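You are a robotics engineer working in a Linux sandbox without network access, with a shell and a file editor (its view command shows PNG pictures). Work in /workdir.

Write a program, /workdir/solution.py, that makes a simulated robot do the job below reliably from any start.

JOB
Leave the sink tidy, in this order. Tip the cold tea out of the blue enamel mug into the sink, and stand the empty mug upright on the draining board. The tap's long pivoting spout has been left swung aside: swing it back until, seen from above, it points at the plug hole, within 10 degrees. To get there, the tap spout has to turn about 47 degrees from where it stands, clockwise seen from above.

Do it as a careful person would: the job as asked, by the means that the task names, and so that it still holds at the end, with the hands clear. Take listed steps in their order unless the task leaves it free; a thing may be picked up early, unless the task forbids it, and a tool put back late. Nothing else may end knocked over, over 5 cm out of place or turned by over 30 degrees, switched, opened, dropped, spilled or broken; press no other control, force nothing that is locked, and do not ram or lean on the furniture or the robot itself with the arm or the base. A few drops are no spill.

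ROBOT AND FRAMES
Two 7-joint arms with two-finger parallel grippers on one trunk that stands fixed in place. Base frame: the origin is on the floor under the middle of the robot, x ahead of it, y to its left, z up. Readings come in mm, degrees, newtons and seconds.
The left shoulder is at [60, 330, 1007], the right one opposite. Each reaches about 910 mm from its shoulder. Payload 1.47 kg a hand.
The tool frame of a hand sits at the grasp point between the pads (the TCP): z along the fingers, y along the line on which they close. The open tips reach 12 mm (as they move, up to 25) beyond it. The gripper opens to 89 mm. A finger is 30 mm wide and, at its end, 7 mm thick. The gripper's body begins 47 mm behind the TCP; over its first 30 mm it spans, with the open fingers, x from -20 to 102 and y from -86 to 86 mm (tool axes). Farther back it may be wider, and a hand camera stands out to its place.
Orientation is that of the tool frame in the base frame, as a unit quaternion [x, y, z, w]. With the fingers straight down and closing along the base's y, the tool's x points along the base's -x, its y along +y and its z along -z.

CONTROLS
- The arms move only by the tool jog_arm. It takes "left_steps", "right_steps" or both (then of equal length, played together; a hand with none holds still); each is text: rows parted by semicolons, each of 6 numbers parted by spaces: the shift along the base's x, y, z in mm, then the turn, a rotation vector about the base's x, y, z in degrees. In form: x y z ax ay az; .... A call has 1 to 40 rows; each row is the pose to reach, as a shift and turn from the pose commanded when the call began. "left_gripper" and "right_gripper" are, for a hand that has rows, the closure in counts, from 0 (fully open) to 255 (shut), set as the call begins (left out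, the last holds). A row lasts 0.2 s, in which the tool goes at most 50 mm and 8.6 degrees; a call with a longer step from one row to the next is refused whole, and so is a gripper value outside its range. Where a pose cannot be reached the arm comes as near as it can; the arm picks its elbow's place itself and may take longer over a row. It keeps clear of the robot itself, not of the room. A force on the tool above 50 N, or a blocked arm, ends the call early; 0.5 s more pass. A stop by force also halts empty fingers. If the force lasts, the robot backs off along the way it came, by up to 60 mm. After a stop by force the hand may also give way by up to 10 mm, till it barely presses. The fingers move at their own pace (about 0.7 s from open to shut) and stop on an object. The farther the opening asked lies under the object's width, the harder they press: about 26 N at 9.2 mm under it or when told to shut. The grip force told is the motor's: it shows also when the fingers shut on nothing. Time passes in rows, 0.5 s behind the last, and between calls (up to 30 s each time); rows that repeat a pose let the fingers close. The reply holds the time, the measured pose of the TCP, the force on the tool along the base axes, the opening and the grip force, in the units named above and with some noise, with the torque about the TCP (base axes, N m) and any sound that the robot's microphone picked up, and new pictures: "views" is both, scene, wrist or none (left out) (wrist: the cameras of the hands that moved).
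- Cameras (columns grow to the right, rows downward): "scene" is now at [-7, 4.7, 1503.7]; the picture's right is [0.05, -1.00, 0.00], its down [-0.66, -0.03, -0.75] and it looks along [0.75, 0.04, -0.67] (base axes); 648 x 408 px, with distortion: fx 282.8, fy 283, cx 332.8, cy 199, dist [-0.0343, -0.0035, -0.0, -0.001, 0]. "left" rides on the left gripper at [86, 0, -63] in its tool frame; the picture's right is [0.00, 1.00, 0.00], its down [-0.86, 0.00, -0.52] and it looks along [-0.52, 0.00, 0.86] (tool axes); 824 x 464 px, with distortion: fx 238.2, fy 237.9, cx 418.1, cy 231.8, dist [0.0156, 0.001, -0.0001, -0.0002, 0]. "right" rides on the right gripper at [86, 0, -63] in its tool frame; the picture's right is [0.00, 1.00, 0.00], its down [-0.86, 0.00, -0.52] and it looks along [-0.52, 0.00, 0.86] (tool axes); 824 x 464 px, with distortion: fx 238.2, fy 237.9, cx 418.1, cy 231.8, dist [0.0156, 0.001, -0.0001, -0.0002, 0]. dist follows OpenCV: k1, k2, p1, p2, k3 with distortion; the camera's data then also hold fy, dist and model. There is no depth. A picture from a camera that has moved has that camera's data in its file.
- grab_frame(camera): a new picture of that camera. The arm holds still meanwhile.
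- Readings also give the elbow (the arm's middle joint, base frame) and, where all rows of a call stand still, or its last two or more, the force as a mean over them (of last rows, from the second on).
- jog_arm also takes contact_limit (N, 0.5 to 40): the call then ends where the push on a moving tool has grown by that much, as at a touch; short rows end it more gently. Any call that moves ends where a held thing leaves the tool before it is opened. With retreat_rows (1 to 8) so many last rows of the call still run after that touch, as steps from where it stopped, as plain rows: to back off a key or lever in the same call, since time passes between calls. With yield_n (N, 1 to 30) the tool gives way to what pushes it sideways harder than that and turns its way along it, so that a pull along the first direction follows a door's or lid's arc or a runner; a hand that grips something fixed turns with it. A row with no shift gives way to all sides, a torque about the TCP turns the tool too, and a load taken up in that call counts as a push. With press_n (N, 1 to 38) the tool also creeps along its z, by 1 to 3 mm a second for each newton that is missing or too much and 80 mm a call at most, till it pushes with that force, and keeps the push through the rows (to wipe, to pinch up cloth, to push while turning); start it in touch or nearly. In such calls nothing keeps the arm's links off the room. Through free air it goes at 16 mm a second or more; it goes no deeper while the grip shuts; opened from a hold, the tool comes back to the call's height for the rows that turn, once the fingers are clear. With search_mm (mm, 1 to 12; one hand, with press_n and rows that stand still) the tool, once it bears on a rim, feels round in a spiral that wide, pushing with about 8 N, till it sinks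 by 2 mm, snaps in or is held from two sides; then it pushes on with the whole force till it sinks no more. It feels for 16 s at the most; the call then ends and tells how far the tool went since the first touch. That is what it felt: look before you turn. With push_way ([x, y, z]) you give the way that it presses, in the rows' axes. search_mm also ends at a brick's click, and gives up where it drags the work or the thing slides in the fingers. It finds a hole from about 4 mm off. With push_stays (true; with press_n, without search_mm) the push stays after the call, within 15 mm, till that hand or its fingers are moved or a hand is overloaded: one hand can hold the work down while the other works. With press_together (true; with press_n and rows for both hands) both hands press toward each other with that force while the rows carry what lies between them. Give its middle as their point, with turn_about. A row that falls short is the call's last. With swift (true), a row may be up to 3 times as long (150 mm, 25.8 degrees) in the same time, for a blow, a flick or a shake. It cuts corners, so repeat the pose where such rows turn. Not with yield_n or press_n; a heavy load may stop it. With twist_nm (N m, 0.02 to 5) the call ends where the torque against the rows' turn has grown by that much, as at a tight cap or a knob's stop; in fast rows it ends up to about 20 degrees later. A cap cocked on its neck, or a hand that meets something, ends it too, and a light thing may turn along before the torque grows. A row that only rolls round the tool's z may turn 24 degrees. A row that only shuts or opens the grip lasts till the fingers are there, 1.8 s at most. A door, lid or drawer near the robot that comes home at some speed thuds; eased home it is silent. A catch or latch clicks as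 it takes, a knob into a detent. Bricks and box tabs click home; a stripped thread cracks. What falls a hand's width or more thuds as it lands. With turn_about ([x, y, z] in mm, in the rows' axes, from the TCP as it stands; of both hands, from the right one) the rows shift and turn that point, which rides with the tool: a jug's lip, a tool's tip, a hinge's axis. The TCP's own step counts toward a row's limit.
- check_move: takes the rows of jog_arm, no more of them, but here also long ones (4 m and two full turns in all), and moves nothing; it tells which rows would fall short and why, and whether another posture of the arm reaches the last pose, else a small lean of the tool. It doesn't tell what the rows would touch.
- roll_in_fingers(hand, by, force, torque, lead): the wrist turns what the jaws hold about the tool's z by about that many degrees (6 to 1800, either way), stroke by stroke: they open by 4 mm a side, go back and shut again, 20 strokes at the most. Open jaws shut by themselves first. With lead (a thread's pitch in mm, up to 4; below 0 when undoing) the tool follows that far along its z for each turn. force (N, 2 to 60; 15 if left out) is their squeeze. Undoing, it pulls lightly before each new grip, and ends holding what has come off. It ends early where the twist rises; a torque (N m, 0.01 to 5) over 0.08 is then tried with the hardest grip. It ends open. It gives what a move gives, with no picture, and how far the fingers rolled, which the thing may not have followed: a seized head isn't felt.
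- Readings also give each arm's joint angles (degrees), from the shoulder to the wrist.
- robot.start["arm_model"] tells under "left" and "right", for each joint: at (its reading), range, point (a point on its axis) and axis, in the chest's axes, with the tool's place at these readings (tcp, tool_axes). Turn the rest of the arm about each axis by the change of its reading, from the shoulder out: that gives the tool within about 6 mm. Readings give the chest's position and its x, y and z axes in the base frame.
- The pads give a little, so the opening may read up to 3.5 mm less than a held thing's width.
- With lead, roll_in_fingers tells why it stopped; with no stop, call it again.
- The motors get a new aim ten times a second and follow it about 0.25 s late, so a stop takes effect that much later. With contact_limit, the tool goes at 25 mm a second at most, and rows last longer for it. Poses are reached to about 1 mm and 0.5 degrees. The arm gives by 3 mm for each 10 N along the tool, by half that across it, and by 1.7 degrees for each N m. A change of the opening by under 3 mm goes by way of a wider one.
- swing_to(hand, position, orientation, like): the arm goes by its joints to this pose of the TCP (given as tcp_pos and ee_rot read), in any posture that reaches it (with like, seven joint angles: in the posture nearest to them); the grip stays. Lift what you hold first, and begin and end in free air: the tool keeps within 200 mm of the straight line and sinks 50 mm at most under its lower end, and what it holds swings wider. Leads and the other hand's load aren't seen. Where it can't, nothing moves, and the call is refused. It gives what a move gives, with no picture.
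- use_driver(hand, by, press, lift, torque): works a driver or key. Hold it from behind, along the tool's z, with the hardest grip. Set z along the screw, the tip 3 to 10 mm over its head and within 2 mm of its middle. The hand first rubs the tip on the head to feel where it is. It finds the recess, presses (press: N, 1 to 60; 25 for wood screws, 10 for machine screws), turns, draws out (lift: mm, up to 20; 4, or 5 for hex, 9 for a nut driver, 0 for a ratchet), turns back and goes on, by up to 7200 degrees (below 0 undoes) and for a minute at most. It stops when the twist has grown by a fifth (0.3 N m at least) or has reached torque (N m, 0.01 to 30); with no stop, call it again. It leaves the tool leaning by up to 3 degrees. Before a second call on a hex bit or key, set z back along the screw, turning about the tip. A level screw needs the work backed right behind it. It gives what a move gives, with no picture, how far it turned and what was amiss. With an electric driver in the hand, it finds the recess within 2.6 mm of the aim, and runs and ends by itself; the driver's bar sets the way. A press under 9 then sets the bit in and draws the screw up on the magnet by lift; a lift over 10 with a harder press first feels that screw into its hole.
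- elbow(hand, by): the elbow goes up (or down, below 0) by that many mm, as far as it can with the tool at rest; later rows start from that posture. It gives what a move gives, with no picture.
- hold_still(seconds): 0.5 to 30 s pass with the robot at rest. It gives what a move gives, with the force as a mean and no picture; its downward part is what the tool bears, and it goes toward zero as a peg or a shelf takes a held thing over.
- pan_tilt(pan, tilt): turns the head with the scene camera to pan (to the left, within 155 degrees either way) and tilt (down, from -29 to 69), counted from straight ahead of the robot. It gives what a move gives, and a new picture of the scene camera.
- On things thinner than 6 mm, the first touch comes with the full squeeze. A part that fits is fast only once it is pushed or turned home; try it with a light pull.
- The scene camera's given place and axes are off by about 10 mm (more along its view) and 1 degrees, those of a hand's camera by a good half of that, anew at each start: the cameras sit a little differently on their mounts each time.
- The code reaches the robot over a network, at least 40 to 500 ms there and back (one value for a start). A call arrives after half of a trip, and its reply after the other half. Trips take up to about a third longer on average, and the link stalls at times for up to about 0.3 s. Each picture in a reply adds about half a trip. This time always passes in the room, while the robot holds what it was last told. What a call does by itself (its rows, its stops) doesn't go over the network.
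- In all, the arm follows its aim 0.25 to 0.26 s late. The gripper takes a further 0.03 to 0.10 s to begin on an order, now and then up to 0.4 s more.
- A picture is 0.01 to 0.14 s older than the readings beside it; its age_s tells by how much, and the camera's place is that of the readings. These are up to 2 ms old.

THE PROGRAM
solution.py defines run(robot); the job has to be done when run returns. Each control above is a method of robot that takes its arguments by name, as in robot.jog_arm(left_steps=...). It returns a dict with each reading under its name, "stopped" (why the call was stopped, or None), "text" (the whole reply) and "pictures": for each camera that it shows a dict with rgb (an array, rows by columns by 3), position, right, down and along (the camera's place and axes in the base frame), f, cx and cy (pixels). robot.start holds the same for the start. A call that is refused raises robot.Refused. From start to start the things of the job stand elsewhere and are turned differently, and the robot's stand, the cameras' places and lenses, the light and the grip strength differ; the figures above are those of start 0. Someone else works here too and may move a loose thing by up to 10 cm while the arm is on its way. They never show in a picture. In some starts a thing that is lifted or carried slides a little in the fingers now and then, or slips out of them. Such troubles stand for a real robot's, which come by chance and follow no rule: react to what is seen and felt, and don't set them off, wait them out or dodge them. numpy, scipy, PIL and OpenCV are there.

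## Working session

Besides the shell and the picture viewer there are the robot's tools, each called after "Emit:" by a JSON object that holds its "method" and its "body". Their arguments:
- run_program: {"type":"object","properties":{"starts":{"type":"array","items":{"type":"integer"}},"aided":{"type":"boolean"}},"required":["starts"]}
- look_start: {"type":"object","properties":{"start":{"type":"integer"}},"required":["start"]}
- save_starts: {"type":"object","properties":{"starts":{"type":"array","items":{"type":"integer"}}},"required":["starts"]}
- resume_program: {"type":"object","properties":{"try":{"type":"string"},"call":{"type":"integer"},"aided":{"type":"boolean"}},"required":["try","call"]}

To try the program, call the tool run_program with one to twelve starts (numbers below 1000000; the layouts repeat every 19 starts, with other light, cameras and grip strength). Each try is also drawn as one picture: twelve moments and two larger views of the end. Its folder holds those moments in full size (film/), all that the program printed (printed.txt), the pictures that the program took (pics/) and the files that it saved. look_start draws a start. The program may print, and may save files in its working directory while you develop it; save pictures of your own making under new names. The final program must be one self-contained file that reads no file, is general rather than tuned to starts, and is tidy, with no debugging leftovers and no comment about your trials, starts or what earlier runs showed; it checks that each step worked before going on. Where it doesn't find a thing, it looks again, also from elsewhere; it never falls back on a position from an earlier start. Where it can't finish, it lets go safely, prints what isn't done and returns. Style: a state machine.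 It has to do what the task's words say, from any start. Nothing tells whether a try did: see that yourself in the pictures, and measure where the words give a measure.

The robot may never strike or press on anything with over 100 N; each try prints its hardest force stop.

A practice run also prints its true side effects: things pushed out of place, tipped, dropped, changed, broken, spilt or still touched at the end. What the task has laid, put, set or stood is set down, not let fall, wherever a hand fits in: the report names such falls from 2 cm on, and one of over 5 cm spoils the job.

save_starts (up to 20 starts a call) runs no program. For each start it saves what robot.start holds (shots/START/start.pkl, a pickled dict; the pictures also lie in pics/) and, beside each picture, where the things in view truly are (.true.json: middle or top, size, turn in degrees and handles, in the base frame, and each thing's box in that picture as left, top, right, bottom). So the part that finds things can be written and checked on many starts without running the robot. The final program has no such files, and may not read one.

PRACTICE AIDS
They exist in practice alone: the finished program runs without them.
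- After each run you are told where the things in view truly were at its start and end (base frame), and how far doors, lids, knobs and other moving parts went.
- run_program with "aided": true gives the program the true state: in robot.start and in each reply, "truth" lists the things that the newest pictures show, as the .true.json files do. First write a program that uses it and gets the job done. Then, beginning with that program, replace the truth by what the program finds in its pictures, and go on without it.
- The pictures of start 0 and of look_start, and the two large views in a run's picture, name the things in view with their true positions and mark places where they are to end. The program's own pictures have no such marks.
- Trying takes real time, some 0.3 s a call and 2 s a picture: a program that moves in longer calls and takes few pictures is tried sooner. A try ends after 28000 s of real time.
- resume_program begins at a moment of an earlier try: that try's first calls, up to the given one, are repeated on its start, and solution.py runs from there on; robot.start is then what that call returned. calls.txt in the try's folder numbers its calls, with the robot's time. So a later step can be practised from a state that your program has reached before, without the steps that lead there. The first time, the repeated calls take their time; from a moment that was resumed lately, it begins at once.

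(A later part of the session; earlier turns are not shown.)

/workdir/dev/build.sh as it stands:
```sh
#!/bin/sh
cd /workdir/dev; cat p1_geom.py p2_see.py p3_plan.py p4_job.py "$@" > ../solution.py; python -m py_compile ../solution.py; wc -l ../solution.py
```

```bash
cd /workdir/dev; cat p3_plan.py
```

```text
# ------------------------------------------------------------------------ planning
PINCH_RADIUS = 36.0
FIRM_TILT = 30.0                  # a pinch that slants more is only good for a short, low move
HOVER, NEAR, LIFT = 100.0, 55.0, 25.0
FREE_Z = 1090.0                   # a hand this high may swing freely
POUR_TILT = 115.0
AMPLE, FAIR, SCANT = 30.0, 18.0, 4.0      # margins: more is no better; good enough; the least that will do

Plan = collections.namedtuple('Plan', 'side path margin joints')


def ranked(side, paths, costs, margins, joints):
    """The paths that will do, as (worth, plan), the best trade of margin against cost first."""
    options = [(min(margin, AMPLE) - cost, Plan(side, list(path), margin, end))
               for path, cost, margin, end in zip(paths, costs, margins, joints) if margin >= SCANT]
    return sorted(options, key=lambda option: -option[0])


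def best_of(options):
    return max(options, key=lambda option: option[0])[1] if options else None


def facing(tool):
    """Bearing of the hand's camera side."""
    return bearing(np.cross(tool[:3, 1], [0, 0, -1]))


def slant(load):
    """Angle between the fingers and the axis of the held mug."""
    return 180 - lean(load)


def pinch_depth(load):
    """How far under the held mug's rim the grasp point lies."""
    return MUG_HEIGHT - np.linalg.inv(load)[2, 3]


def displacement(before, after):
    """The farthest that any part of the mug has moved between two poses."""
    return np.linalg.norm(apply(after, MUG_OUTLINE) - apply(before, MUG_OUTLINE), axis=1).max()


def unrolled(mug, last):
    """The mug's pose, turned about its own axis till it is most like the last one."""
    return mug @ turn('z', bearing(last[:3, 0] @ mug[:3, :3]))


def pinch(azimuth, sense, tilt):
    """Tool pose in the mug's frame with one finger inside the rim and one outside."""
    depth = np.interp(tilt, (FIRM_TILT, 60), (20, 4))
    return turn('z', azimuth) @ hand_pose((PINCH_RADIUS, 0, MUG_HEIGHT - depth), 90 * sense, tilt)


def clasp(direction, flip, tilt):
    """Tool pose in the mug's frame with a finger on either side of its body."""
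    return hand_pose((0, 0, MUG_HEIGHT / 2 + 0.6 * (90 - tilt)), direction, tilt) @ shift(0, 0, -5) @ turn('z', flip)


def is_clasp(load):
    return np.hypot(*np.linalg.inv(load)[:2, 3]) < PINCH_RADIUS / 2


def standing(load, point, heading):
    """Tool pose at which the held mug stands upright at the point, the hand facing the heading."""
    tool = np.linalg.inv(load)
    return shift(*point) @ turn('z', heading - facing(tool)) @ tool


def best_delivery(arm, joints, sink, load, paths, costs):
    """The best of these paths, given that the mug is then set down and the hand drawn back from it."""
    margins, ends = arm.rate(joints, paths, sink, load)
    down = raised(np.array(paths)[:, -1], -LIFT)
    leaving = arm.rate(ends, np.stack([down, down @ shift(0, 0, -HOVER)], 1), sink)[0]
    return best_of(ranked(arm.side, paths, costs, np.minimum(margins, leaving), ends))


def plan_carry(arm, joints, sink, load, to_board):
    """Path that stands the held mug on the draining board, or else in the open part of the basin."""
    here = arm.forward(joints[None])[0][0]
    if to_board:
        spots = [(np.r_[BOARD_MIDDLE + offset, BOARD_Z], 0.12 * np.hypot(*offset)) for offset in grid((0, -35, -70), (0, 35, 70))]
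        veers, floor = (-30, -15, 0, 15, 30), EDGE_Z
    else:
        spots = [(np.r_[x, y, BASIN_Z], 0) for x, y in grid((-70, 0, 60), (-120, 110))]
        veers, floor = range(-180, 180, 30), BASIN_Z if sink.inside_basin(here[:3, 3]) > 0 else EDGE_Z
    paths, costs = [], []
    for (spot, cost), veer, height, front in grid(spots, veers, (35, 70), (0, 70)):
        point = sink.point(*spot)
        stand = standing(load, point, bearing(point - arm.shoulder) + veer)
        start = raised(here, max(floor + height - apply(here @ load, MUG_OUTLINE)[:, 2].min(), 0))
        end = raised(stand, floor + height - point[2])
        middle = shift(*(-front * sink.pose[:3, 0])) @ between(start, end, 0.5)
        paths.append([start, middle, end, raised(stand, LIFT)])
        costs.append(cost + 0.02 * (abs(veer) + height + front))
    return best_delivery(arm, joints, sink, load, paths, costs)


def plan_pour(arm, joints, sink, load):
    """Path that brings the held mug over the open basin and tips it there, away from the fingers.

    Its second pose is the last at which the mug is upright.
    """
    here, tool = arm.forward(joints[None])[0][0], np.linalg.inv(load)
    away = bearing(-tool[:3, 3])
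    ahead = np.sign(wrap(facing(tool) - away))
    paths, costs = [], []
    for skew, spot, height, veer, swivel in grid(
            (0, 30, 60), ((-70, -20), (-70, 80), (0, 60)), (790, 830, 870), (-30, 0, 30), (0, 35, 70, 105)):
        lip = turn('z', away + ahead * skew) @ shift(RIM_RADIUS, 0, MUG_HEIGHT)
        point = sink.point(*spot, height)
        upright = moved_to(standing(load, point, bearing(point - arm.shoulder) + veer) @ load @ lip, point)
        tipping = [upright @ turn('z', -ahead * swivel * part) @ turn('y', POUR_TILT * part) @ np.linalg.inv(lip) @ tool
                   for part in np.linspace(0, 1, 9)]
        paths.append([raised(between(here, tipping[0], 0.5), 10)] + tipping)
        costs.append(0.06 * (height - 790) + 0.03 * (abs(veer) + swivel + skew))
    return best_of(ranked(arm.side, paths, costs, *arm.rate(joints, paths, sink, load)))


def plan_turning(arm, joints, sink, load):
    """Path that brings the clasped, lying mug into the open basin, with its mouth toward the robot."""
    here = arm.forward(joints[None])[0][0]
    mug, paths, costs = here @ load, [], []
    middle = apply(mug, [[0, 0, MUG_HEIGHT / 2]])[0]
    floor = BASIN_Z if sink.inside_basin(middle) > 0 else EDGE_Z + 10
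    for (x, y), veer, long_way in grid(((90, 0), (70, -90), (70, 90), (20, -120), (20, 120)), (-25, 0, 25), (0, 1)):
        angle = wrap(sink.yaw + bearing((-200 - x, -y)) + veer - bearing(mug[:3, 2]))
        angle -= long_way * 360 * np.sign(angle)
        spots = [sink.point(x, y, floor + RIM_RADIUS + LIFT), sink.point(x, y, BASIN_Z + RIM_RADIUS + LIFT)]
        way = [middle + part * (spots[0] - middle) for part in np.linspace(0, 1, 7)] + spots[1:]
        parts = np.r_[np.linspace(0, 1, 7), 1]
        paths.append([shift(*point) @ turn('z', part * angle) @ shift(*-middle) @ here for point, part in zip(way, parts)])
        costs.append(0.1 * (90 - x) + 0.1 * abs(veer) + 0.01 * abs(angle))
    return best_delivery(arm, joints, sink, load, paths, costs)


def pinches(arm, mug):
    """Tool poses that pinch the mug's rim from above, with their costs."""
    for azimuth, sense, tilt in grid(range(45, 316, 15), (1, -1), range(0, 61, 10)):
        grasp = mug @ pinch(azimuth, sense, tilt)
        veer = abs(wrap(facing(grasp) - bearing(grasp[:3, 3] - arm.shoulder)))
        if lean(grasp) > 117 and (veer <= 110 or lean(mug) > 30):
            yield grasp, 0.04 * veer + 0.12 * abs(tilt - 20) + 0.1 * max(0, abs(azimuth - 180) - 110)


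def clasps(arm, mug):
    """Tool poses that clasp the lying mug from above, with the handle beyond the finger tips, and their costs."""
    for direction, flip, tilt in grid(range(-65, 66, 10), (0, 180), range(60, 121, 10)):
        grasp = mug @ clasp(direction, flip, tilt)
        if lean(grasp) > 140:
            yield grasp, 0.2 * (180 - lean(grasp)) + 0.02 * abs(wrap(facing(grasp) - bearing(grasp[:3, 3] - arm.shoulder)))


def ways_in(arm, joints, sink, grasps):
    """Ranked paths to the grasps, each ending with its hover and its grasp pose."""
    paths, costs = [], []
    for grasp, cost in grasps:
        if (sink.distance(apply(grasp, HAND_BALLS[:, :3])) - HAND_BALLS[:, 3]).min() < SCANT:
            continue
        hover = grasp @ shift(0, 0, -HOVER)
        x, y, z = sink.local(hover[:3, 3])
        for spot in ((x, y), (-90, np.clip(y, -80, 200)), (-90, np.clip(y, 40, 200))):
            entry = moved_to(hover, sink.point(*spot, max(z + 30, 930)))
            paths.append([entry, moved_to(entry, sink.point(*spot, max(z, 850))), hover, grasp])
            costs.append(cost)
    return ranked(arm.side, paths, costs, *arm.rate(joints, paths, sink)) if paths else []


def to_the_board(arm, joints, sink, load, full):
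    """Margin of the journey to the draining board, by way of pouring if the mug is full."""
    margin = np.inf
    if full:
        pour = plan_pour(arm, joints, sink, load)
        if pour is None:
            return 0
        margin, joints = pour.margin, arm.rate(pour.joints, [pour.path[:0:-1]], sink)[1][0]
    carry = plan_carry(arm, joints, sink, load, True)
    return min(margin, carry.margin) if carry else 0


def plan_grasp(arms, joints, sink, mug, full):
    """Path to the grasp from which the rest of the mug's journey has the best margin.

    Where no firm pinch serves, one is taken by which the mug can be stood in the open basin.
    A fallen mug whose rim is out of reach is clasped, to be turned round.
    """
    def direct(arm, lifted, load):
        return to_the_board(arm, lifted, sink, load, full)

    def restanding(arm, lifted, load):
        plan = plan_carry(arm, lifted, sink, load, False)
        return plan.margin if plan else 0

    def turning(arm, lifted, load):
        plan = plan_turning(arm, lifted, sink, load)
        return plan.margin if plan else 0

    ways = ((pinches, direct), (pinches, restanding)) if lean(mug) < 30 else ((pinches, restanding), (clasps, turning))
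    for grasps, journey in ways:
        options = [option for side, arm in arms.items() for option in ways_in(arm, joints[side], sink, grasps(arm, mug))]
        weighed = []
        for _, plan in sorted(options, key=lambda option: -option[0]):
            arm, grasp = arms[plan.side], plan.path[-1]
            load = np.linalg.inv(grasp) @ mug
            if journey is direct and slant(load) > FIRM_TILT + 1:
                continue
            if any(other.side == plan.side and np.linalg.norm(difference(other.path[-1], grasp)[1]) < 0.3 for _, other in weighed):
                continue
            lifted = arm.rate(plan.joints, [[raised(grasp, LIFT)]], sink)[1][0]
            weighed.append((min(plan.margin, journey(arm, lifted, load)), plan))
            if weighed[-1][0] >= FAIR or len(weighed) == 6:
                break
        if weighed and max(margin for margin, _ in weighed) >= SCANT:
            return best_of(weighed)
    return None


def plan_swing(arms, joints, sink):
    """Path that comes down astride the spout and takes it round till it points at the plug hole."""
    directions = sink.spout_bearing + np.linspace(0, wrap(sink.plug_bearing() - sink.spout_bearing), 9)
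    paths, costs = [], []
    for tilt, radius in grid((25, 35, 45), (110, 125)):
        arc = [raised(hand_pose(sink.spout_point(direction, radius), direction + 180, tilt), 6) for direction in directions]
        paths.append([raised(arc[0], 80)] + arc + [raised(arc[-1], 70)])
        costs.append(0.1 * abs(tilt - 35) + 0.1 * (125 - radius))
    return best_of([option for side, arm in arms.items()
                    for option in ranked(side, paths, costs, *arm.rate(joints[side], paths, sink, with_spout=False))])


def plan_retreat(arm, joints, sink):
    """The freest path on which the empty hand rises into the open air over the sink's front."""
    here = arm.forward(joints[None])[0][0]
    x, y, z = sink.local(here[:3, 3])
    paths, costs = [], []
    for spot, part in grid(((x, y), (-90, y), (-90, np.clip(y, -80, 200))), (0, 0.5, 1)):
        top = sink.point(-140, spot[1], FREE_Z)
        steps = [moved_to(here, sink.point(*spot, max(z, height))) for height in (850, 960)]
        paths.append(steps + [between(moved_to(here, top), hand_pose(top, bearing(top - arm.shoulder), 30), part)])
        costs.append(3 * part + 0.02 * np.hypot(spot[0] - x, spot[1] - y))
    return paths[np.argmax(np.minimum(arm.rate(joints, paths, sink)[0], AMPLE) - costs)]
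```

```bash
cd /workdir/dev; cat p4_job.py; echo -------; cat tracing.py; echo -------; cat drop.py; echo ------; cat resume.py; echo -----; cat truthly.py
```

```text
# ------------------------------------------------------------------------ the robot
SIDES = ('right', 'left')
OPEN, ASTRIDE_SPOUT, ASTRIDE_RIM, AROUND_SPOUT, SHUT = 0, 100, 120, 205, 255      # gripper closures
BRISK, STEADY, GENTLE, CREEP = (160, 35), (85, 25), (45, 20), (18, 10)            # paces, in mm and degrees a second
PARK_POSES = {'left': hand_pose((400, 440, 1160), -25, 40), 'right': hand_pose((400, -440, 1160), 25, 40)}
PARK_JOINTS = [25, -59, -36, 134, -13, 62, -29]
EMPTY_OPENING = 3.0


class Mishap(Exception):
    """A step did not go as planned."""


class Body:
    """The arms and cameras, worked in terms of poses."""

    def __init__(self, robot):
        self.robot, self.readings = robot, robot.start
        self.arms = {side: Arm(robot.start, side) for side in SIDES}
        self.mount_errors = {side: np.zeros(3) for side in SIDES}
        self.parked = set()

    def pose(self, side):
        pose = shift(*self.readings[f'{side}_tcp_pos'])
        pose[:3, :3] = Rotation.from_quat(self.readings[f'{side}_ee_rot']).as_matrix()
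        return pose

    def joints(self, side):
        return np.radians(self.readings[f'{side}_joint angles'])

    def all_joints(self):
        return {side: self.joints(side) for side in SIDES}

    def opening(self, side):
        return self.readings[f'{side}_gripper_width']

    def look(self, side):
        return View(self.robot.grab_frame(camera=side)['pictures'][side], self.mount_errors[side])

    def look_round(self, pan, tilt):
        self.readings = self.robot.pan_tilt(pan=pan, tilt=tilt)
        return View(self.readings['pictures']['scene'])

    def wait(self, seconds):
        self.readings = self.robot.hold_still(seconds=seconds)

    def grip(self, side, closure):
        self.readings = self.robot.jog_arm(**{f'{side}_steps': '0 0 0 0 0 0', f'{side}_gripper': closure})

    def move(self, side, path, pace, closure=None, touch=None):
        """Follow the path. With a touch force, stop where it is felt and return whether it was."""
        options = {name: value for name, value in ((f'{side}_gripper', closure), ('contact_limit', touch)) if value is not None}
        aims = eased([self.pose(side), *path], *pace)
        self.parked.discard(side)
        while aims:
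            here, rows, turned = self.pose(side), [], 0
            while aims and len(rows) < 40 and turned < 150:
                move, rotvec = difference(here, aims.pop(0))
                rows.append(' '.join(f'{value:.2f}' for value in (*move, *np.degrees(rotvec))))
                turned = np.degrees(np.linalg.norm(rotvec))
            self.readings = self.robot.jog_arm(**{f'{side}_steps': '; '.join(rows)}, **options)
            if self.readings['stopped']:
                if touch is None:
                    raise Mishap(self.readings['stopped'])
                return True
        move, rotvec = difference(self.pose(side), path[-1])
        if np.linalg.norm(move) > 10 or np.degrees(np.linalg.norm(rotvec)) > 6:
            raise Mishap(f'the {side} arm fell short')
        return False

    def park(self, side):
        pose = PARK_POSES[side]
        self.readings = self.robot.swing_to(hand=side, position=pose[:3, 3].tolist(), like=PARK_JOINTS,
                                            orientation=Rotation.from_matrix(pose[:3, :3]).as_quat().tolist())
        if self.readings['stopped']:
            raise Mishap(self.readings['stopped'])
        self.parked.add(side)

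    def park_and_calibrate(self, side):
        """Park the arm, and find how its camera sits from the open fingers in a picture before and one after."""
        self.mount_errors[side] = np.zeros(3)
        self.grip(side, OPEN)
        before = self.look(side), self.pose(side)
        self.park(side)
        self.mount_errors[side] = find_mount_error([before, (self.look(side), self.pose(side))])


# ------------------------------------------------------------------------ the job
HEAD_VIEWS = ((0, 42), (15, 50), (-15, 35), (35, 42), (-35, 42))      # pan and tilt
# Viewpoints of the hands: the side, and the place, heading and tilt in the sink's frame.
TAP_VIEWS = (('left', (0, -115, 1080), 0, 50), ('right', (0, -150, 1080), 0, 50), ('left', (-55, -70, 1145), 0, 48))
BASIN_VIEWS = (('left', (-80, 110, 1100), -10, 30), ('right', (-90, -200, 1100), 20, 30), ('left', (-10, -40, 1090), 0, 15))
BOARD_VIEWS = (('left', (-70, -90, 1130), -15, 35), ('right', (-140, -430, 1110), 0, 30))
AIM_TOLERANCE = 4.0
SHALLOW_PINCH, MOST_SLIDE = 8.0, 12.0
MOST_VISITS, MOST_REGRIPS = 10, 3


class State(enum.Enum):
    SURVEY = enum.auto()
    FIND_MUG = enum.auto()
    REACH = enum.auto()
    PICK_UP = enum.auto()
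    CHECK_HOLD = enum.auto()
    PUT_BACK = enum.auto()
    TURN_ROUND = enum.auto()
    POUR = enum.auto()
    STAND_IN_BASIN = enum.auto()
    STAND_ON_BOARD = enum.auto()
    CHECK_SPOUT = enum.auto()
    SWING_SPOUT = enum.auto()
    RECOVER = enum.auto()
    RETIRE = enum.auto()
    END = enum.auto()


class Job:
    """The state machine. Each state has a method of its name, which returns the next state."""

    def __init__(self, robot):
        self.body = Body(robot)
        self.troubles = (Mishap, robot.Refused)
        self.sink = self.mug = None
        self.side = self.load = None      # the hand that takes the mug, and the mug's pose in its tool frame
        self.holding = self.emptied = self.placed = self.aimed = False
        self.visits = collections.Counter()

    def run(self):
        state = State.SURVEY
        while state is not State.END:
            self.visits[state] += 1
            if self.visits[state] > MOST_VISITS * (2 if state is State.CHECK_HOLD else 1):
                state = State.RETIRE
            try:
                state = getattr(self, state.name.lower())()
            except self.troubles as trouble:
                print(f'{state.name}: {trouble}')
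                state = State.RECOVER

    # ---- states
    def survey(self):
        """Find the sink with the head camera, then its exact place and the spout with a hand's."""
        for side in SIDES:
            self.body.park_and_calibrate(side)
        for pan, tilt in HEAD_VIEWS:
            self.sink = find_sink(self.body.look_round(pan, tilt))
            if self.sink is not None and self.locate_tap():
                return State.FIND_MUG
        print('The sink and its tap were not found.')
        return State.RETIRE

    def find_mug(self):
        """Look for the mug, and see whether it stands emptied on the draining board."""
        was_on_board = self.mug is not None and self.sink.inside_basin(self.mug[:3, 3]) < 0
        for view in self.views(BOARD_VIEWS + BASIN_VIEWS if was_on_board else BASIN_VIEWS + BOARD_VIEWS):
            mug = find_mug(view, self.sink, self.mug)
            if mug is not None:
                self.mug = mug
                stands = lean(mug) < 10 and mug[2, 3] > BOARD_Z - 10 and self.sink.inside_board(mug[:3, 3]) > WALL_RADIUS
                self.placed = self.emptied and stands
                if not self.placed:
                    return State.REACH
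                return State.RETIRE if self.aimed else State.CHECK_SPOUT
        self.placed = False
        raise Mishap('the mug was not found')

    def reach(self):
        """Bring the open fingers just over the rim, looking on the way whether the mug is still there."""
        self.aimed = False
        self.stow(*SIDES)
        plan = plan_grasp(self.body.arms, self.body.all_joints(), self.sink, self.mug, not self.emptied)
        if plan is None:
            raise Mishap('there is no room to grip the mug')
        self.side, self.load = plan.side, np.linalg.inv(plan.path[-1]) @ self.mug
        self.body.move(self.side, plan.path[:-1], BRISK, self.astride())
        for _ in range(2):
            mug = find_mug(self.body.look(self.side), self.sink, self.mug)
            if mug is None:
                return State.FIND_MUG
            if displacement(self.mug, unrolled(mug, self.mug)) > 18 or mug[:3, 0] @ self.mug[:3, 0] < 0.9:
                print('The mug is not as it was seen before.')
                self.mug = mug
                return State.REACH
            self.mug = unrolled(mug, self.mug)
            self.body.move(self.side, [self.mug @ np.linalg.inv(self.load) @ shift(0, 0, -NEAR)], GENTLE)
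        return State.PICK_UP

    def pick_up(self):
        """Lower the fingers astride the mug, shut them and lift it off the ground."""
        grasp = self.mug @ np.linalg.inv(self.load)
        blocked = self.body.move(self.side, [grasp], CREEP, touch=6)
        if not blocked and (is_clasp(self.load) or self.sees_rim_in_fingers()):
            self.body.grip(self.side, SHUT)
            self.holding = self.body.opening(self.side) > EMPTY_OPENING
        if not self.holding:
            self.let_go()
            raise Mishap('the fingers missed the mug')
        self.body.move(self.side, [raised(grasp, LIFT)], GENTLE)
        return State.CHECK_HOLD

    def check_hold(self):
        """See how the mug hangs in the fingers and whether tea is left in it."""
        if is_clasp(self.load):
            return State.TURN_ROUND
        depth_before = pinch_depth(self.load)
        view = self.look_at_load()
        mug, depth = self.body.pose(self.side) @ self.load, pinch_depth(self.load)
        self.emptied = self.emptied and not shows_tea(view, mug)
        if depth < depth_before - MOST_SLIDE and displacement(self.mug, mug) < 1.5 * LIFT and lean(mug) < 12:
            print('The mug slid as it was lifted.')
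            return State.PUT_BACK
        if lean(mug) > 45 or (depth < SHALLOW_PINCH and self.visits[State.STAND_IN_BASIN] < MOST_REGRIPS):
            print('The mug needs a new grip.')
            return State.STAND_IN_BASIN
        return State.STAND_ON_BOARD if self.emptied else State.POUR

    def put_back(self):
        """Set the mug down where it was, to take hold of it anew."""
        self.set_down(2 * LIFT)
        return State.FIND_MUG

    def turn_round(self):
        """Lay the fallen mug down where its rim can be pinched."""
        plan = plan_turning(self.body.arms[self.side], self.body.joints(self.side), self.sink, self.load)
        if plan is None:
            return State.PUT_BACK
        self.body.move(self.side, plan.path, STEADY)
        self.feel_load()
        self.set_down(2 * LIFT)
        return State.FIND_MUG

    def pour(self):
        """Tip the mug over the basin, let it drain and bring it upright again."""
        planned = self.load
        plan = plan_pour(self.body.arms[self.side], self.body.joints(self.side), self.sink, planned)
        if plan is None:
            return State.STAND_IN_BASIN
        self.body.move(self.side, plan.path[:2], STEADY)
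        self.look_at_load()
        if displacement(planned, self.load) < 18 and pinch_depth(self.load) > min(pinch_depth(planned) - 5, SHALLOW_PINCH):
            self.body.move(self.side, plan.path[2:], STEADY)
            self.body.wait(2)
            self.body.move(self.side, plan.path[-2:0:-1], STEADY)
            self.emptied = True
        return State.CHECK_HOLD

    def stand_in_basin(self):
        """Stand the mug in the open part of the basin, to take hold of it anew."""
        return State.FIND_MUG if self.stand(on_board=False) else State.RETIRE

    def stand_on_board(self):
        return State.FIND_MUG if self.stand(on_board=True) else State.STAND_IN_BASIN

    def check_spout(self):
        """Measure where the spout points; once it is right, the mug gets a last look."""
        if not self.locate_tap():
            raise Mishap('the spout was not found')
        self.aimed = abs(wrap(self.sink.spout_bearing - self.sink.plug_bearing())) < AIM_TOLERANCE
        return State.FIND_MUG if self.aimed else State.SWING_SPOUT

    def swing_spout(self):
        """Lead the spout round between loosely closed fingers."""
        self.stow(*SIDES)
        plan = plan_swing(self.body.arms, self.body.all_joints(), self.sink)
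        if plan is None:
            raise Mishap('the spout is out of reach')
        side, (above, astride, *arc, _) = plan.side, plan.path
        self.body.move(side, [above], BRISK, ASTRIDE_SPOUT)
        if not self.body.move(side, [astride], GENTLE, touch=6):
            self.body.grip(side, AROUND_SPOUT)
            self.body.move(side, arc, GENTLE, touch=15)
            self.body.grip(side, ASTRIDE_SPOUT)
        self.body.move(side, [raised(self.body.pose(side), 70)], GENTLE)
        self.sink.spout_bearing = facing(self.body.pose(side)) + 180
        return State.CHECK_SPOUT

    def recover(self):
        """After a mishap, go on with the mug if it is still held, or else stand back and look again."""
        self.body.wait(1)
        self.holding = self.holding and self.body.opening(self.side) > EMPTY_OPENING
        if self.holding:
            return State.CHECK_HOLD
        self.stow(*SIDES[::-1])
        return State.SURVEY if self.sink is None else State.FIND_MUG

    def retire(self):
        """Put down what is still held, take the hands clear and tell what isn't done."""
        for put_down in (lambda: self.stand(on_board=False), lambda: self.set_down(300)):
            with contextlib.suppress(*self.troubles):
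                if self.holding:
                    put_down()
        for side in SIDES:
            with contextlib.suppress(*self.troubles):
                if not (self.holding and side == self.side):
                    self.stow(side)
        steps = (('emptying the mug', self.emptied), ('standing it on the draining board', self.placed),
                 ('swinging the spout over the plug hole', self.aimed))
        undone = [name for name, done in steps if not done]
        print('Not done: ' + '; '.join(undone) + '.' if undone else 'The sink is tidy.')
        return State.END

    # ---- steps that several states share
    def stow(self, *sides):
        """Take these empty hands out of the sink and park them."""
        for side in sides:
            if side not in self.body.parked:
                if self.sink is not None and self.body.pose(side)[2, 3] < FREE_Z - 20:
                    self.body.move(side, plan_retreat(self.body.arms[side], self.body.joints(side), self.sink), BRISK)
                self.body.park(side)

    def views(self, viewpoints):
        """Pictures by the hands' cameras, from one viewpoint after another."""
        for side, place, heading, tilt in viewpoints:
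            pose = hand_pose(self.sink.point(*place), self.sink.yaw + heading, tilt)
            self.stow(*(other for other in SIDES if other != side))
            if self.body.pose(side)[2, 3] < SPOUT_Z + 50 or self.margin(side, [pose]) < FAIR:
                self.stow(side)
            if self.margin(side, [pose]) >= SCANT:
                self.body.move(side, [pose], BRISK, OPEN)
                yield self.body.look(side)

    def margin(self, side, path):
        return self.body.arms[side].rate(self.body.joints(side), [path], self.sink)[0][0]

    def locate_tap(self):
        """Measure the sink's place and the spout's bearing from nearby; False if they weren't seen."""
        for view in self.views(TAP_VIEWS):
            sink = find_sink(view, self.sink)
            if sink is not None:
                sink.spout_bearing = find_spout(view, sink)
                if sink.spout_bearing is not None:
                    self.sink = sink
                    return True
        return False

    def sees_rim_in_fingers(self):
        load = find_held_mug(self.body.look(self.side), self.body.pose(self.side), self.load)
        return load is not None and displacement(self.load, load) < 25

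    def feel_load(self):
        if self.body.opening(self.side) < EMPTY_OPENING:
            raise Mishap('the mug slipped out of the fingers')

    def look_at_load(self):
        """Measure anew how the mug sits in the fingers; returns the view."""
        self.feel_load()
        view = self.body.look(self.side)
        load = find_held_mug(view, self.body.pose(self.side), self.load)
        if load is not None:
            self.load = load
        return view

    def stand(self, on_board):
        """Carry the mug to the draining board or the open basin and stand it there; False if there is no way."""
        plan = plan_carry(self.body.arms[self.side], self.body.joints(self.side), self.sink, self.load, on_board)
        if plan is None:
            return False
        spot = (plan.path[-1] @ self.load)[:3, 3]
        self.body.move(self.side, plan.path[:-1], STEADY)
        self.look_at_load()
        self.body.move(self.side, [standing(self.load, spot, facing(plan.path[-1]))], GENTLE)
        self.set_down(LIFT + 25)
        return True

    def set_down(self, depth):
        """Lower the mug until the ground bears it, then let go."""
        if not self.body.move(self.side, [raised(self.body.pose(self.side), -depth)], CREEP, touch=4):
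            raise Mishap('no ground was felt under the mug')
        self.mug = self.body.pose(self.side) @ self.load
        self.let_go()

    def astride(self):
        """The closure at which the fingers just clear the mug."""
        return OPEN if is_clasp(self.load) else ASTRIDE_RIM

    def let_go(self):
        self.body.grip(self.side, self.astride())
        self.holding = False
        self.body.move(self.side, [self.body.pose(self.side) @ shift(0, 0, -HOVER)], GENTLE)


def run(robot):
    Job(robot).run()
-------


# ---- development tracing (not part of the final program)
import pickle, time
np.set_printoptions(precision=1, suppress=True, linewidth=200)
_shots = []
_print = print; _log = open('trace.txt', 'w')
def print(*a):
    _print(*a, file=_log, flush=True)
    if len(a) == 1: _print(*a)
def _wrap_state(name):
    inner = getattr(Job, name)
    def outer(self):
        global _job, _state
        _job, _state = self, name
        print('%6.1f' % self.body.readings['t'], '==', name.upper())
        return inner(self)
    setattr(Job, name, outer)
for _s in State:
    if _s is not State.END: _wrap_state(_s.name.lower())
_look = Body.look
def look(self, side):
    r = self.robot.grab_frame(camera=side); p = dict(r['pictures'][side]); v = View(p, self.mount_errors[side])
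    q = dict(p); q['rgb'] = cv2.imencode('.png', np.ascontiguousarray(p['rgb']))[1]
    _shots.append(dict(tag=_state, camera=side, pic=q, truth=r.get('truth', []), tool=self.pose(side), width=self.opening(side), err=self.mount_errors[side],
                       sink=None if _job.sink is None else _job.sink.pose, mug=_job.mug, load=_job.load, t=self.readings['t']))
    m = [t for t in r.get('truth', []) if t['name'] == 'enamel mug']
    if m: print('       truth', m[0]['centre'], m[0]['yaw'], m[0]['tilt'])
    return v
Body.look = look
_climb = climb; _vals = []
def climb(*a, **k):
    r = _climb(*a, **k); _vals.append(round(float(r[1]), 2)); return r
def _traced(name, show):
    inner = globals()[name]
    def outer(*a):
        del _vals[:]; t = time.process_time(); r = inner(*a)
        print('      ', name, '#%d' % (len(_shots) - 1), None if r is None else show(r, *a), _vals or '', 'cpu %.1f' % (time.process_time() - t)); return r
    globals()[name] = outer
_traced('find_mount_error', lambda r, *a: r)
_traced('find_sink', lambda r, *a: '%s %.1f' % (r.pose[:2, 3], r.yaw))
_traced('find_spout', lambda r, v, s: '%.1f off %.1f' % (r, wrap(r - s.plug_bearing())))
_traced('find_mug', lambda r, v, s, l: '%s local %s handle %.0f lean %.0f axis %.0f' % (apply(r, [[16, 0, 40]])[0], s.local(r[:3, 3]), bearing(r[:3, 0]), lean(r), bearing(r[:3, 2])))
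_traced('find_held_mug', lambda r, v, t, l: '%s lean %.0f depth %.0f slant %.0f moved %.0f w %.1f' % (apply(t @ r, [[16, 0, 40]])[0], lean(t @ r), pinch_depth(r), slant(r), displacement(l, r), _job.body.opening(_job.side)))
_traced('shows_tea', lambda r, v, m: '%s %.2f' % (r, v.read(v.tea, apply(m[None], np.concatenate([MUG_DISC + (0, 0, h) for h in (5, 15, 25)]))).mean()))
_traced('plan_grasp', lambda r, arms, j, s, m, f: '%s margin %.0f slant %.0f facing %.0f' % (r.side, r.margin, slant(np.linalg.inv(r.path[-1]) @ m), facing(r.path[-1])))
_traced('plan_swing', lambda r, *a: '%s margin %.0f' % (r.side, r.margin))
_move = Body.move
def move(self, side, path, pace, closure=None, touch=None):
    r = _move(self, side, path, pace, closure, touch)
    if touch: print('       touch', r, self.pose(side)[:3, 3], 'left', difference(self.pose(side), path[-1])[0], self.readings[side + '_contact_force'])
    return r
Body.move = move
_run = run
def run(robot):
    try: _run(robot)
    finally: pickle.dump(_shots, open('shots.pkl', 'wb'))
-------


# ---- development only: let the mug go once after tipping, to practise the recovery
_move2 = Body.move; _dropped = []
def move(self, side, path, pace, closure=None, touch=None):
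    if _state == 'pour' and len(path) == 8 and not _dropped:
        if 'tipped' not in globals():
            globals()['tipped'] = 1
            return _move2(self, side, path, pace)
        rnd = np.random.default_rng(int(abs(self.robot.start['left_tcp_pos'][0]) * 10)); _dropped.append(1)
        _move2(self, side, path[:3], pace); print('       DROP'); self.grip(side, 0)
        here = self.pose(side)
        _move2(self, side, [here @ shift(0, 0, -45)], (rnd.uniform(40, 150), 30)); self.wait(1); self.grip(side, 255)
        _job.emptied = True
        raise Mishap('injected drop')
    return _move2(self, side, path, pace, closure, touch)
Body.move = move
MOST_VISITS = 7
Job.check_spout = lambda self: State.END
------


# ---- development only: go on from a drop
_init = Job.__init__
def _resumed(self, robot):
    if 'arm_model' not in robot.start:
        robot.start['arm_model'] = ARM_MODEL
    _init(self, robot); self.emptied = True
Job.__init__ = _resumed
MOST_VISITS = 6
Job.check_spout = lambda self: State.END
ARM_MODEL = {'left': {'at': [64.54, -20.26, -23.91, 99.3, -8.16, 99.25, -139.36], 'range': [[-175.0, 175.0], [-116.0, 118.0], [-175.0, 175.0], [-3.0, 181.0], [-175.0, 175.0], [-95.0, 178.0], [-175.0, 175.0]], 'point': [[60.0, 330.0, 0.0], [60.0, 330.0, 0.0], [16.4, 421.6, 274.9], [55.0, 390.1, 291.5], [309.3, 186.3, 422.3], [309.3, 186.3, 422.3], [367.0, 136.8, 325.2]], 'axis': [[0.0, 0.0, -1.0], [0.9029, 0.4298, 0.0], [0.1488, -0.3126, -0.9382], [0.662, 0.7363, -0.1403], [-0.749, 0.6428, -0.1607], [0.6513, 0.7589, -0.0002], [0.0001, 0.0001, 1.0]], 'slides': [False, False, False, False, False, False, False], 'tcp': [367.0, 136.8, 175.4], 'tool_axes': [[-1.0, 0.0, 0.0001], [0.0, 1.0, -0.0001], [-0.0001, -0.0001, -1.0]]}, 'right': {'at': [42.69, -8.52, -6.7,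 79.67, -1.03, 108.79, -144.27], 'range': [[-175.0, 175.0], [-116.0, 118.0], [-175.0, 175.0], [-3.0, 181.0], [-175.0, 175.0], [-95.0, 178.0], [-175.0, 175.0]], 'point': [[60.0, -330.0, 0.0], [60.0, -330.0, 0.0], [28.1, -359.4, 289.8], [70.1, -329.0, 297.5], [313.9, -155.3, 481.2], [313.9, -155.3, 481.2], [375.6, -110.9, 384.2]], 'axis': [[0.0, 0.0, 1.0], [-0.6781, 0.735, 0.0], [-0.1089, -0.1005, 0.989], [-0.5887, 0.8082, 0.0173], [0.7685, 0.5529, 0.3221], [-0.5841, 0.8117, 0.0002], [-0.0001, 0.0002, -1.0]], 'slides': [False, False, False, False, False, False, False], 'tcp': [375.6, -110.9, 234.4], 'tool_axes': [[-1.0, -0.0002, 0.0001], [-0.0002, 1.0, 0.0002], [-0.0001, 0.0002, -1.0]]}}
-----


# ---- development only: the lying mug's pose from the truth
def tlying(m):
    c,h=np.array(m['centre']),np.array(m['handles'][0]); d=h-c
    perp=turn('z',m['yaw']+90)[:3,0]; z=perp*np.sign(perp@d)*np.sin(np.radians(m['tilt']))+np.array([0,0,np.cos(np.radians(m['tilt']))])
    x=unit(d-(d@z)*z); P=np.eye(4); P[:3,:3]=np.c_[x,np.cross(z,x),z]; P[:3,3]=c
    return P@shift(-16,0,-40)
_find = find_mug
def find_mug(view, sink, last):
    r = _find(view, sink, last)
    m = [t for t in _shots[-1]['truth'] if t['name'] == 'enamel mug']
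    return tlying(m[0]) if m and m[0]['tilt'] > 45 else r
```

```bash
cd /workdir/dev; export OMP_NUM_THREADS=1; ./build.sh tracing.py resume.py; for s in 020_start10 020_start11; do echo == $s; sed -n 36,42p ../runs/$s/calls.txt | cut -c1-150; done
```

```text
1225 ../solution.py
== 020_start10
36 81.4 s hold_still
37 84.1 s jog_arm
38 87.2 s swing_to
39 90.1 s jog_arm
40 90.5 s grab_frame
41 94.3 s swing_to
42 100.8 s jog_arm
== 020_start11
36 67.3 s hold_still
37 69.6 s jog_arm
38 71.6 s swing_to
39 73.9 s jog_arm
40 74.0 s grab_frame
41 77.2 s swing_to
42 83.9 s jog_arm
```

Emit:
{"method": "resume_program", "body": {"try": "020_start10", "call": 38, "aided": true}}

```text
start 10: the program ran to its end; ended at 191 s after 45 calls; force stops 0; side effects: mug tipped; picture: runs/021_start10/film.png
truly, at the start (base frame, mm): enamel mug middle [539.0, 13.0, 680.0], turned -165.0 degrees; steel sink middle [697.0, 25.0, 762.0], turned -90.0 degrees; draining board top [625.0, -305.0, 794.0], turned -90.0 degrees; tap spout middle [795.0, 42.0, 961.0], turned to 40.0 degrees (shut 0.0, open 40.0)
truly, at the end (base frame, mm): enamel mug middle [532.0, 407.0, 685.0], turned -172.0 degrees; steel sink middle [697.0, 25.0, 762.0], turned -90.0 degrees; draining board top [625.0, -305.0, 794.0], turned -90.0 degrees; tap spout middle [795.0, 42.0, 961.0], turned to 40.0 degrees (shut 0.0, open 40.0)
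truly, parts that move: tap spout turns from 0 (shut) to 40 (open) degrees: 40 at the start, 40 to 40 on the way, 40 at the end; tap lever turns from 0 (shut) to 80 (open) degrees: -0 at the start, -0 to -0 on the way, -0 at the end; sink drawer slides from 0 (shut) to 330 (open) mm: 0 at the start, 0 to 0 on the way, 0 at the end; centre sink door turns from 0 (shut) to 100 (open) degrees: 0 at the start, 0 to 0 on the way, 0 at the end; stickered sink door turns from 0 (shut) to 88 (open) degrees: 0 at the start, 0 to 0 on the way, 0 at the end
REACH: there is no room to grip the mug
PICK_UP: the fingers missed the mug
REACH: there is no room to grip the mug
REACH: there is no room to grip the mug
REACH: there is no room to grip the mug
REACH: there is no room to grip the mug
Not done: standing it on the draining board; swinging the spout over the plug hole.
```

```bash
cd /workdir/runs/021_start10; cat trace.txt | cut -c1-200; ls pics | head -50
```

```text
  87.2 == SURVEY
       truth [533.0, 406.0, 684.0] -170.0 88
       truth [533.0, 406.0, 684.0] -170.0 88
       find_mount_error #1 [-0.3 -1.7  6.1] [0.69] cpu 0.3
       truth [533.0, 406.0, 684.0] -170.0 88
       truth [533.0, 406.0, 684.0] -170.0 88
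       find_mount_error #3 [2.5 3.2 1.6] [0.86] cpu 0.3
       find_sink #3 [646.5 182.6] 0.3 [1.61] cpu 0.3
       truth [533.0, 406.0, 684.0] -170.0 88
       find_sink #4 [669.  204.2] -0.8 [1.13] cpu 0.1
       find_spout #4 193.2 off 47.6  cpu 0.0
 101.9 == FIND_MUG
       truth [533.0, 406.0, 684.0] -170.0 88
       find_mug #5 [534.9 411.5 687.1] local [-114.6  169.   681.6] handle -170 lean 88 axis 99 [0.4, 1.16, 0.16, 0.14] cpu 1.7
 105.6 == REACH
       plan_grasp #5 None  cpu 0.1
REACH: there is no room to grip the mug
 109.9 == RECOVER
 111.9 == FIND_MUG
       truth [533.0, 406.0, 684.0] -170.0 88
       find_mug #6 [534.4 413.6 680.2] local [-115.9  170.2  681.6] handle -173 lean 88 axis 98 [0.41, 1.17, 0.15, 0.15] cpu 1.6
 114.8 == REACH
       plan_grasp #6 left margin 16 slant 90 facing -82  cpu 1.2
       truth [533.0, 406.0, 684.0] -170.0 88
       find_mug #7 [534.7 401.7 684.4] local [-114.7  158.9  681.6] handle -171 lean 88 axis 99 [0.44, 0.95, -0.23, 0.0] cpu 1.7
       truth [533.0, 406.0, 684.0] -170.0 88
       find_mug #8 [528.2 402.3 683. ] local [-125.2  157.2  681.6] handle -178 lean 88 axis 92 [0.57, 0.91, -0.23, -0.0] cpu 1.8
 133.7 == PICK_UP
       touch True [548.9 403.1 696.9] left [-3.4 -0.2 -9.1] [2.1, -0.7, 0.5]
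PICK_UP: the fingers missed the mug
 142.6 == RECOVER
 150.8 == FIND_MUG
       truth [532.0, 407.0, 685.0] -172.0 88
       find_mug #9 [533.9 411.8 687.1] local [-115.3  169.5  681.6] handle -170 lean 88 axis 100 [0.42, 1.15, 0.15, 0.15] cpu 1.7
 153.7 == REACH
       plan_grasp #9 None  cpu 0.1
REACH: there is no room to grip the mug
 158.8 == RECOVER
 160.8 == FIND_MUG
       truth [532.0, 407.0, 685.0] -172.0 88
       find_mug #10 [534.2 412.7 685.8] local [-115.9  169.6  681.6] handle -172 lean 88 axis 98 [0.39, 1.16, 0.14, 0.15] cpu 1.7
 164.5 == REACH
       plan_grasp #10 None  cpu 0.3
REACH: there is no room to grip the mug
 168.7 == RECOVER
 170.9 == FIND_MUG
       truth [532.0, 407.0, 685.0] -172.0 88
       find_mug #11 [533.4 412.6 685.8] local [-117.   169.4  681.6] handle -172 lean 88 axis 98 [0.4, 1.16, 0.15, 0.14] cpu 1.6
 173.9 == REACH
       plan_grasp #11 None  cpu 0.3
REACH: there is no room to grip the mug
 178.1 == RECOVER
 180.3 == FIND_MUG
       truth [532.0, 407.0, 685.0] -172.0 88
       find_mug #12 [534.1 412.7 685.8] local [-116.3  169.4  681.6] handle -172 lean 88 axis 97 [0.39, 1.16, 0.16, 0.15] cpu 1.7
 183.2 == REACH
       plan_grasp #12 None  cpu 0.3
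REACH: there is no room to grip the mug
 188.2 == RECOVER
 190.4 == RETIRE
Not done: standing it on the draining board; swinging the spout over the plug hole.
053_right.json
053_right.png
056_right.json
056_right.png
058_left.json
058_left.png
060_left.json
060_left.png
061_scene.json
061_scene.png
063_left.json
063_left.png
066_left.json
066_left.png
071_left.json
071_left.png
075_left.json
075_left.png
078_left.json
078_left.png
089_left.json
089_left.png
094_left.json
094_left.png
099_left.json
099_left.png
104_left.json
104_left.png
```

View /workdir/runs/021_start10/film.png

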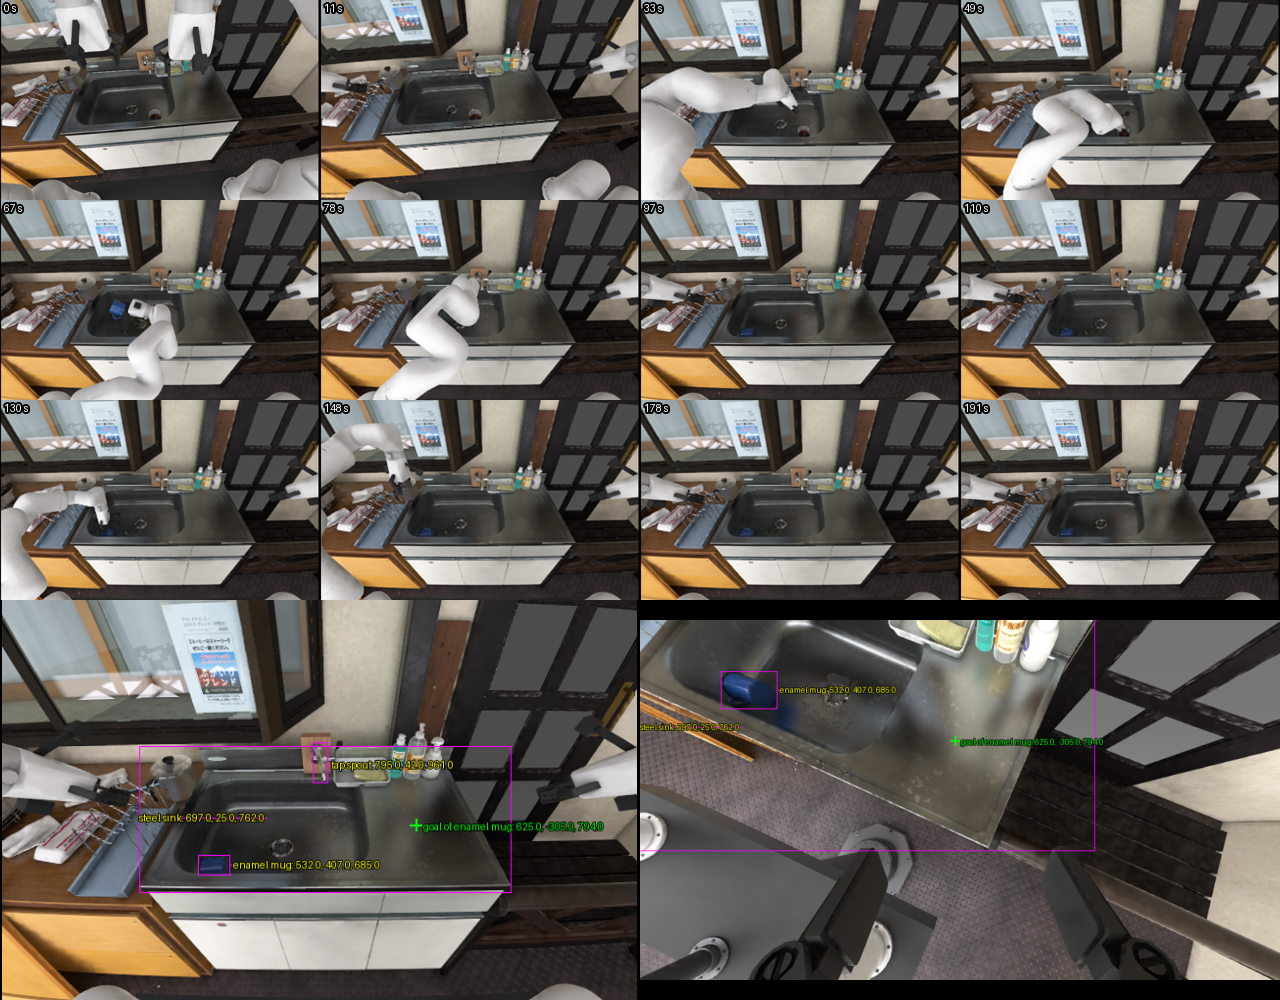

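```bash
cd /workdir/dev; cat t_lay2.py; echo ----; cat data.py; echo ----; cat t_sh.py
```

```text
exec(open('t_plan.py').read().split("if __name__")[0])
def lying(sink,x,y,h,side):
    return sink.pose@shift(x,y,BASIN_Z+43)@turn('z',h)@turn('y',88)@turn('z',side*59)@shift(0,0,-40)
rng=np.random.default_rng(int(sys.argv[1])); import collections; C=collections.Counter()
for k in range(int(sys.argv[2])):
    s=rng.integers(19)
    st=pickle.load(open(f'../shots/{s}/start.pkl','rb')); arms={h:Arm(st,h) for h in PARK}
    sink,mug=truth(s)
    while True:
        x,y,h=rng.uniform(-170,190),rng.uniform(-270,270),rng.uniform(0,360); m=lying(sink,x,y,h,rng.choice([-1,1]))
        if (sink.inside_basin(apply(m,MUG_OUTLINE))-15).min()>0: break
    t=time.time(); g=plan_grasp(arms,PARK,sink,m,False)
    if g is None: C['none']+=1; print(s,'NONE %.0f %.0f %.0f'%(x,y,h),'t %.1f'%(time.time()-t)); continue
    load=np.linalg.inv(g.path[-1])@m; C['clasp' if is_clasp(load) else 'pinch %.0f'%slant(load)]+=1
print(C)
----
import pickle,glob,cv2,numpy as np
def shots(run):
    out=pickle.load(open(f'/workdir/runs/{run}/shots.pkl','rb'))
    for s in out:
        s['pic']['rgb']=cv2.imdecode(s['pic']['rgb'],1); s['truth']={t['name']:t for t in s['truth']}; s['run']=run
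    return out
RUNS=sorted(p.split('/')[-2] for p in glob.glob('/workdir/runs/00[89]*/shots.pkl'))
def pick(ss,tag,cam=None): return [s for s in ss if s['tag']==tag and (cam is None or s['camera']==cam)]
----
from data import *
import sys
ims=[]
for a in sys.argv[1:]:
    r,k=a.split(':'); ims.append(cv2.resize(shots(r)[int(k)]['pic']['rgb'],None,fx=.75,fy=.75,interpolation=cv2.INTER_AREA))
while len(ims)%2: ims.append(ims[0]*0)
cv2.imwrite('/tmp/ly.png',np.vstack([np.hstack(ims[i:i+2]) for i in range(0,len(ims),2)])[...,::-1])
```

```bash
cd /workdir/dev; export OMP_NUM_THREADS=1; sed -n 1,30p t_plan.py; python t_sh.py 021_start10:5 021_start10:7 021_start10:8 021_start10:9
```

```text
import sys,json,pickle,time
exec(open('p1_geom.py').read()); exec(open('p3_plan.py').read())
np.set_printoptions(precision=0,suppress=True,linewidth=200)
def truth(s):
    th={}
    for c in ['scene','left','right']:
        for t in json.load(open(f'../shots/{s}/pics/000_{c}.true.json'))['things']: th.setdefault(t['name'],t)
    c=th['steel sink']['centre']; sink=Sink(shift(c[0]-27,c[1]+174,0)); sink.spout_bearing=192.9
    m=th['enamel mug']; mug=shift(*m['centre'][:2],640)@turn('z',m['yaw'])@shift(-16,0,0)
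    return sink,mug
PARK={h:np.radians([25,-59,-36,134,-13,62,-29]) for h in ("left","right")}
def whole(arms,sink,mug,tag,full=True):
    t0=time.time(); g=plan_grasp(arms,PARK,sink,mug,full); t1=time.time()
    if g is None: print(tag,'NO GRASP',sink.local(mug[:3,3]),round(bearing(mug[:3,0]))); return False
    arm=arms[g.side]; load=np.linalg.inv(g.path[-1])@mug
    q=arm.rate(g.joints,[[raised(g.path[-1],25)]],sink)[1][0]
    out=f'{tag} {g.side} mug {sink.local(mug[:3,3])[:2]} tilt {slant(load):.0f} head {facing(g.path[-1]):.0f} m {g.margin:.0f} q {np.degrees(g.joints)}'
    if slant(load)>31 or lean(mug)>30:
        c=plan_carry(arm,q,sink,load,False); print(out,'RESTAND',c and round(c.margin),'t %.1f'%(t1-t0)); return True
    p=plan_pour(arm,q,sink,load)
    if p is None: print(out,'NO POUR'); return True
    out+=f' pour {p.margin:.0f}/{arm.rate(q,[p.path],sink,load)[0][0]:.0f} tcp {p.path[-1][:3,3]}'
    m3,q=arm.rate(p.joints,[p.path[:0:-1]],sink,load)
    c=plan_carry(arm,q[0],sink,load,True)
    if c is None: print(out,'NO PLACE'); return True
    m4,q=arm.rate(q[0],[c.path],sink,load)
    print(out,'back',m3,'place %.0f'%c.margin,m4,sink.local((c.path[-1]@load)[:3,3])[:2]-BOARD_MIDDLE,'t %.1f'%(t1-t0)); return True
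if __name__=='__main__':
  for s in range(19):
    st=pickle.load(open(f'../shots/{s}/start.pkl','rb')); arms={h:Arm(st,h) for h in PARK}
```

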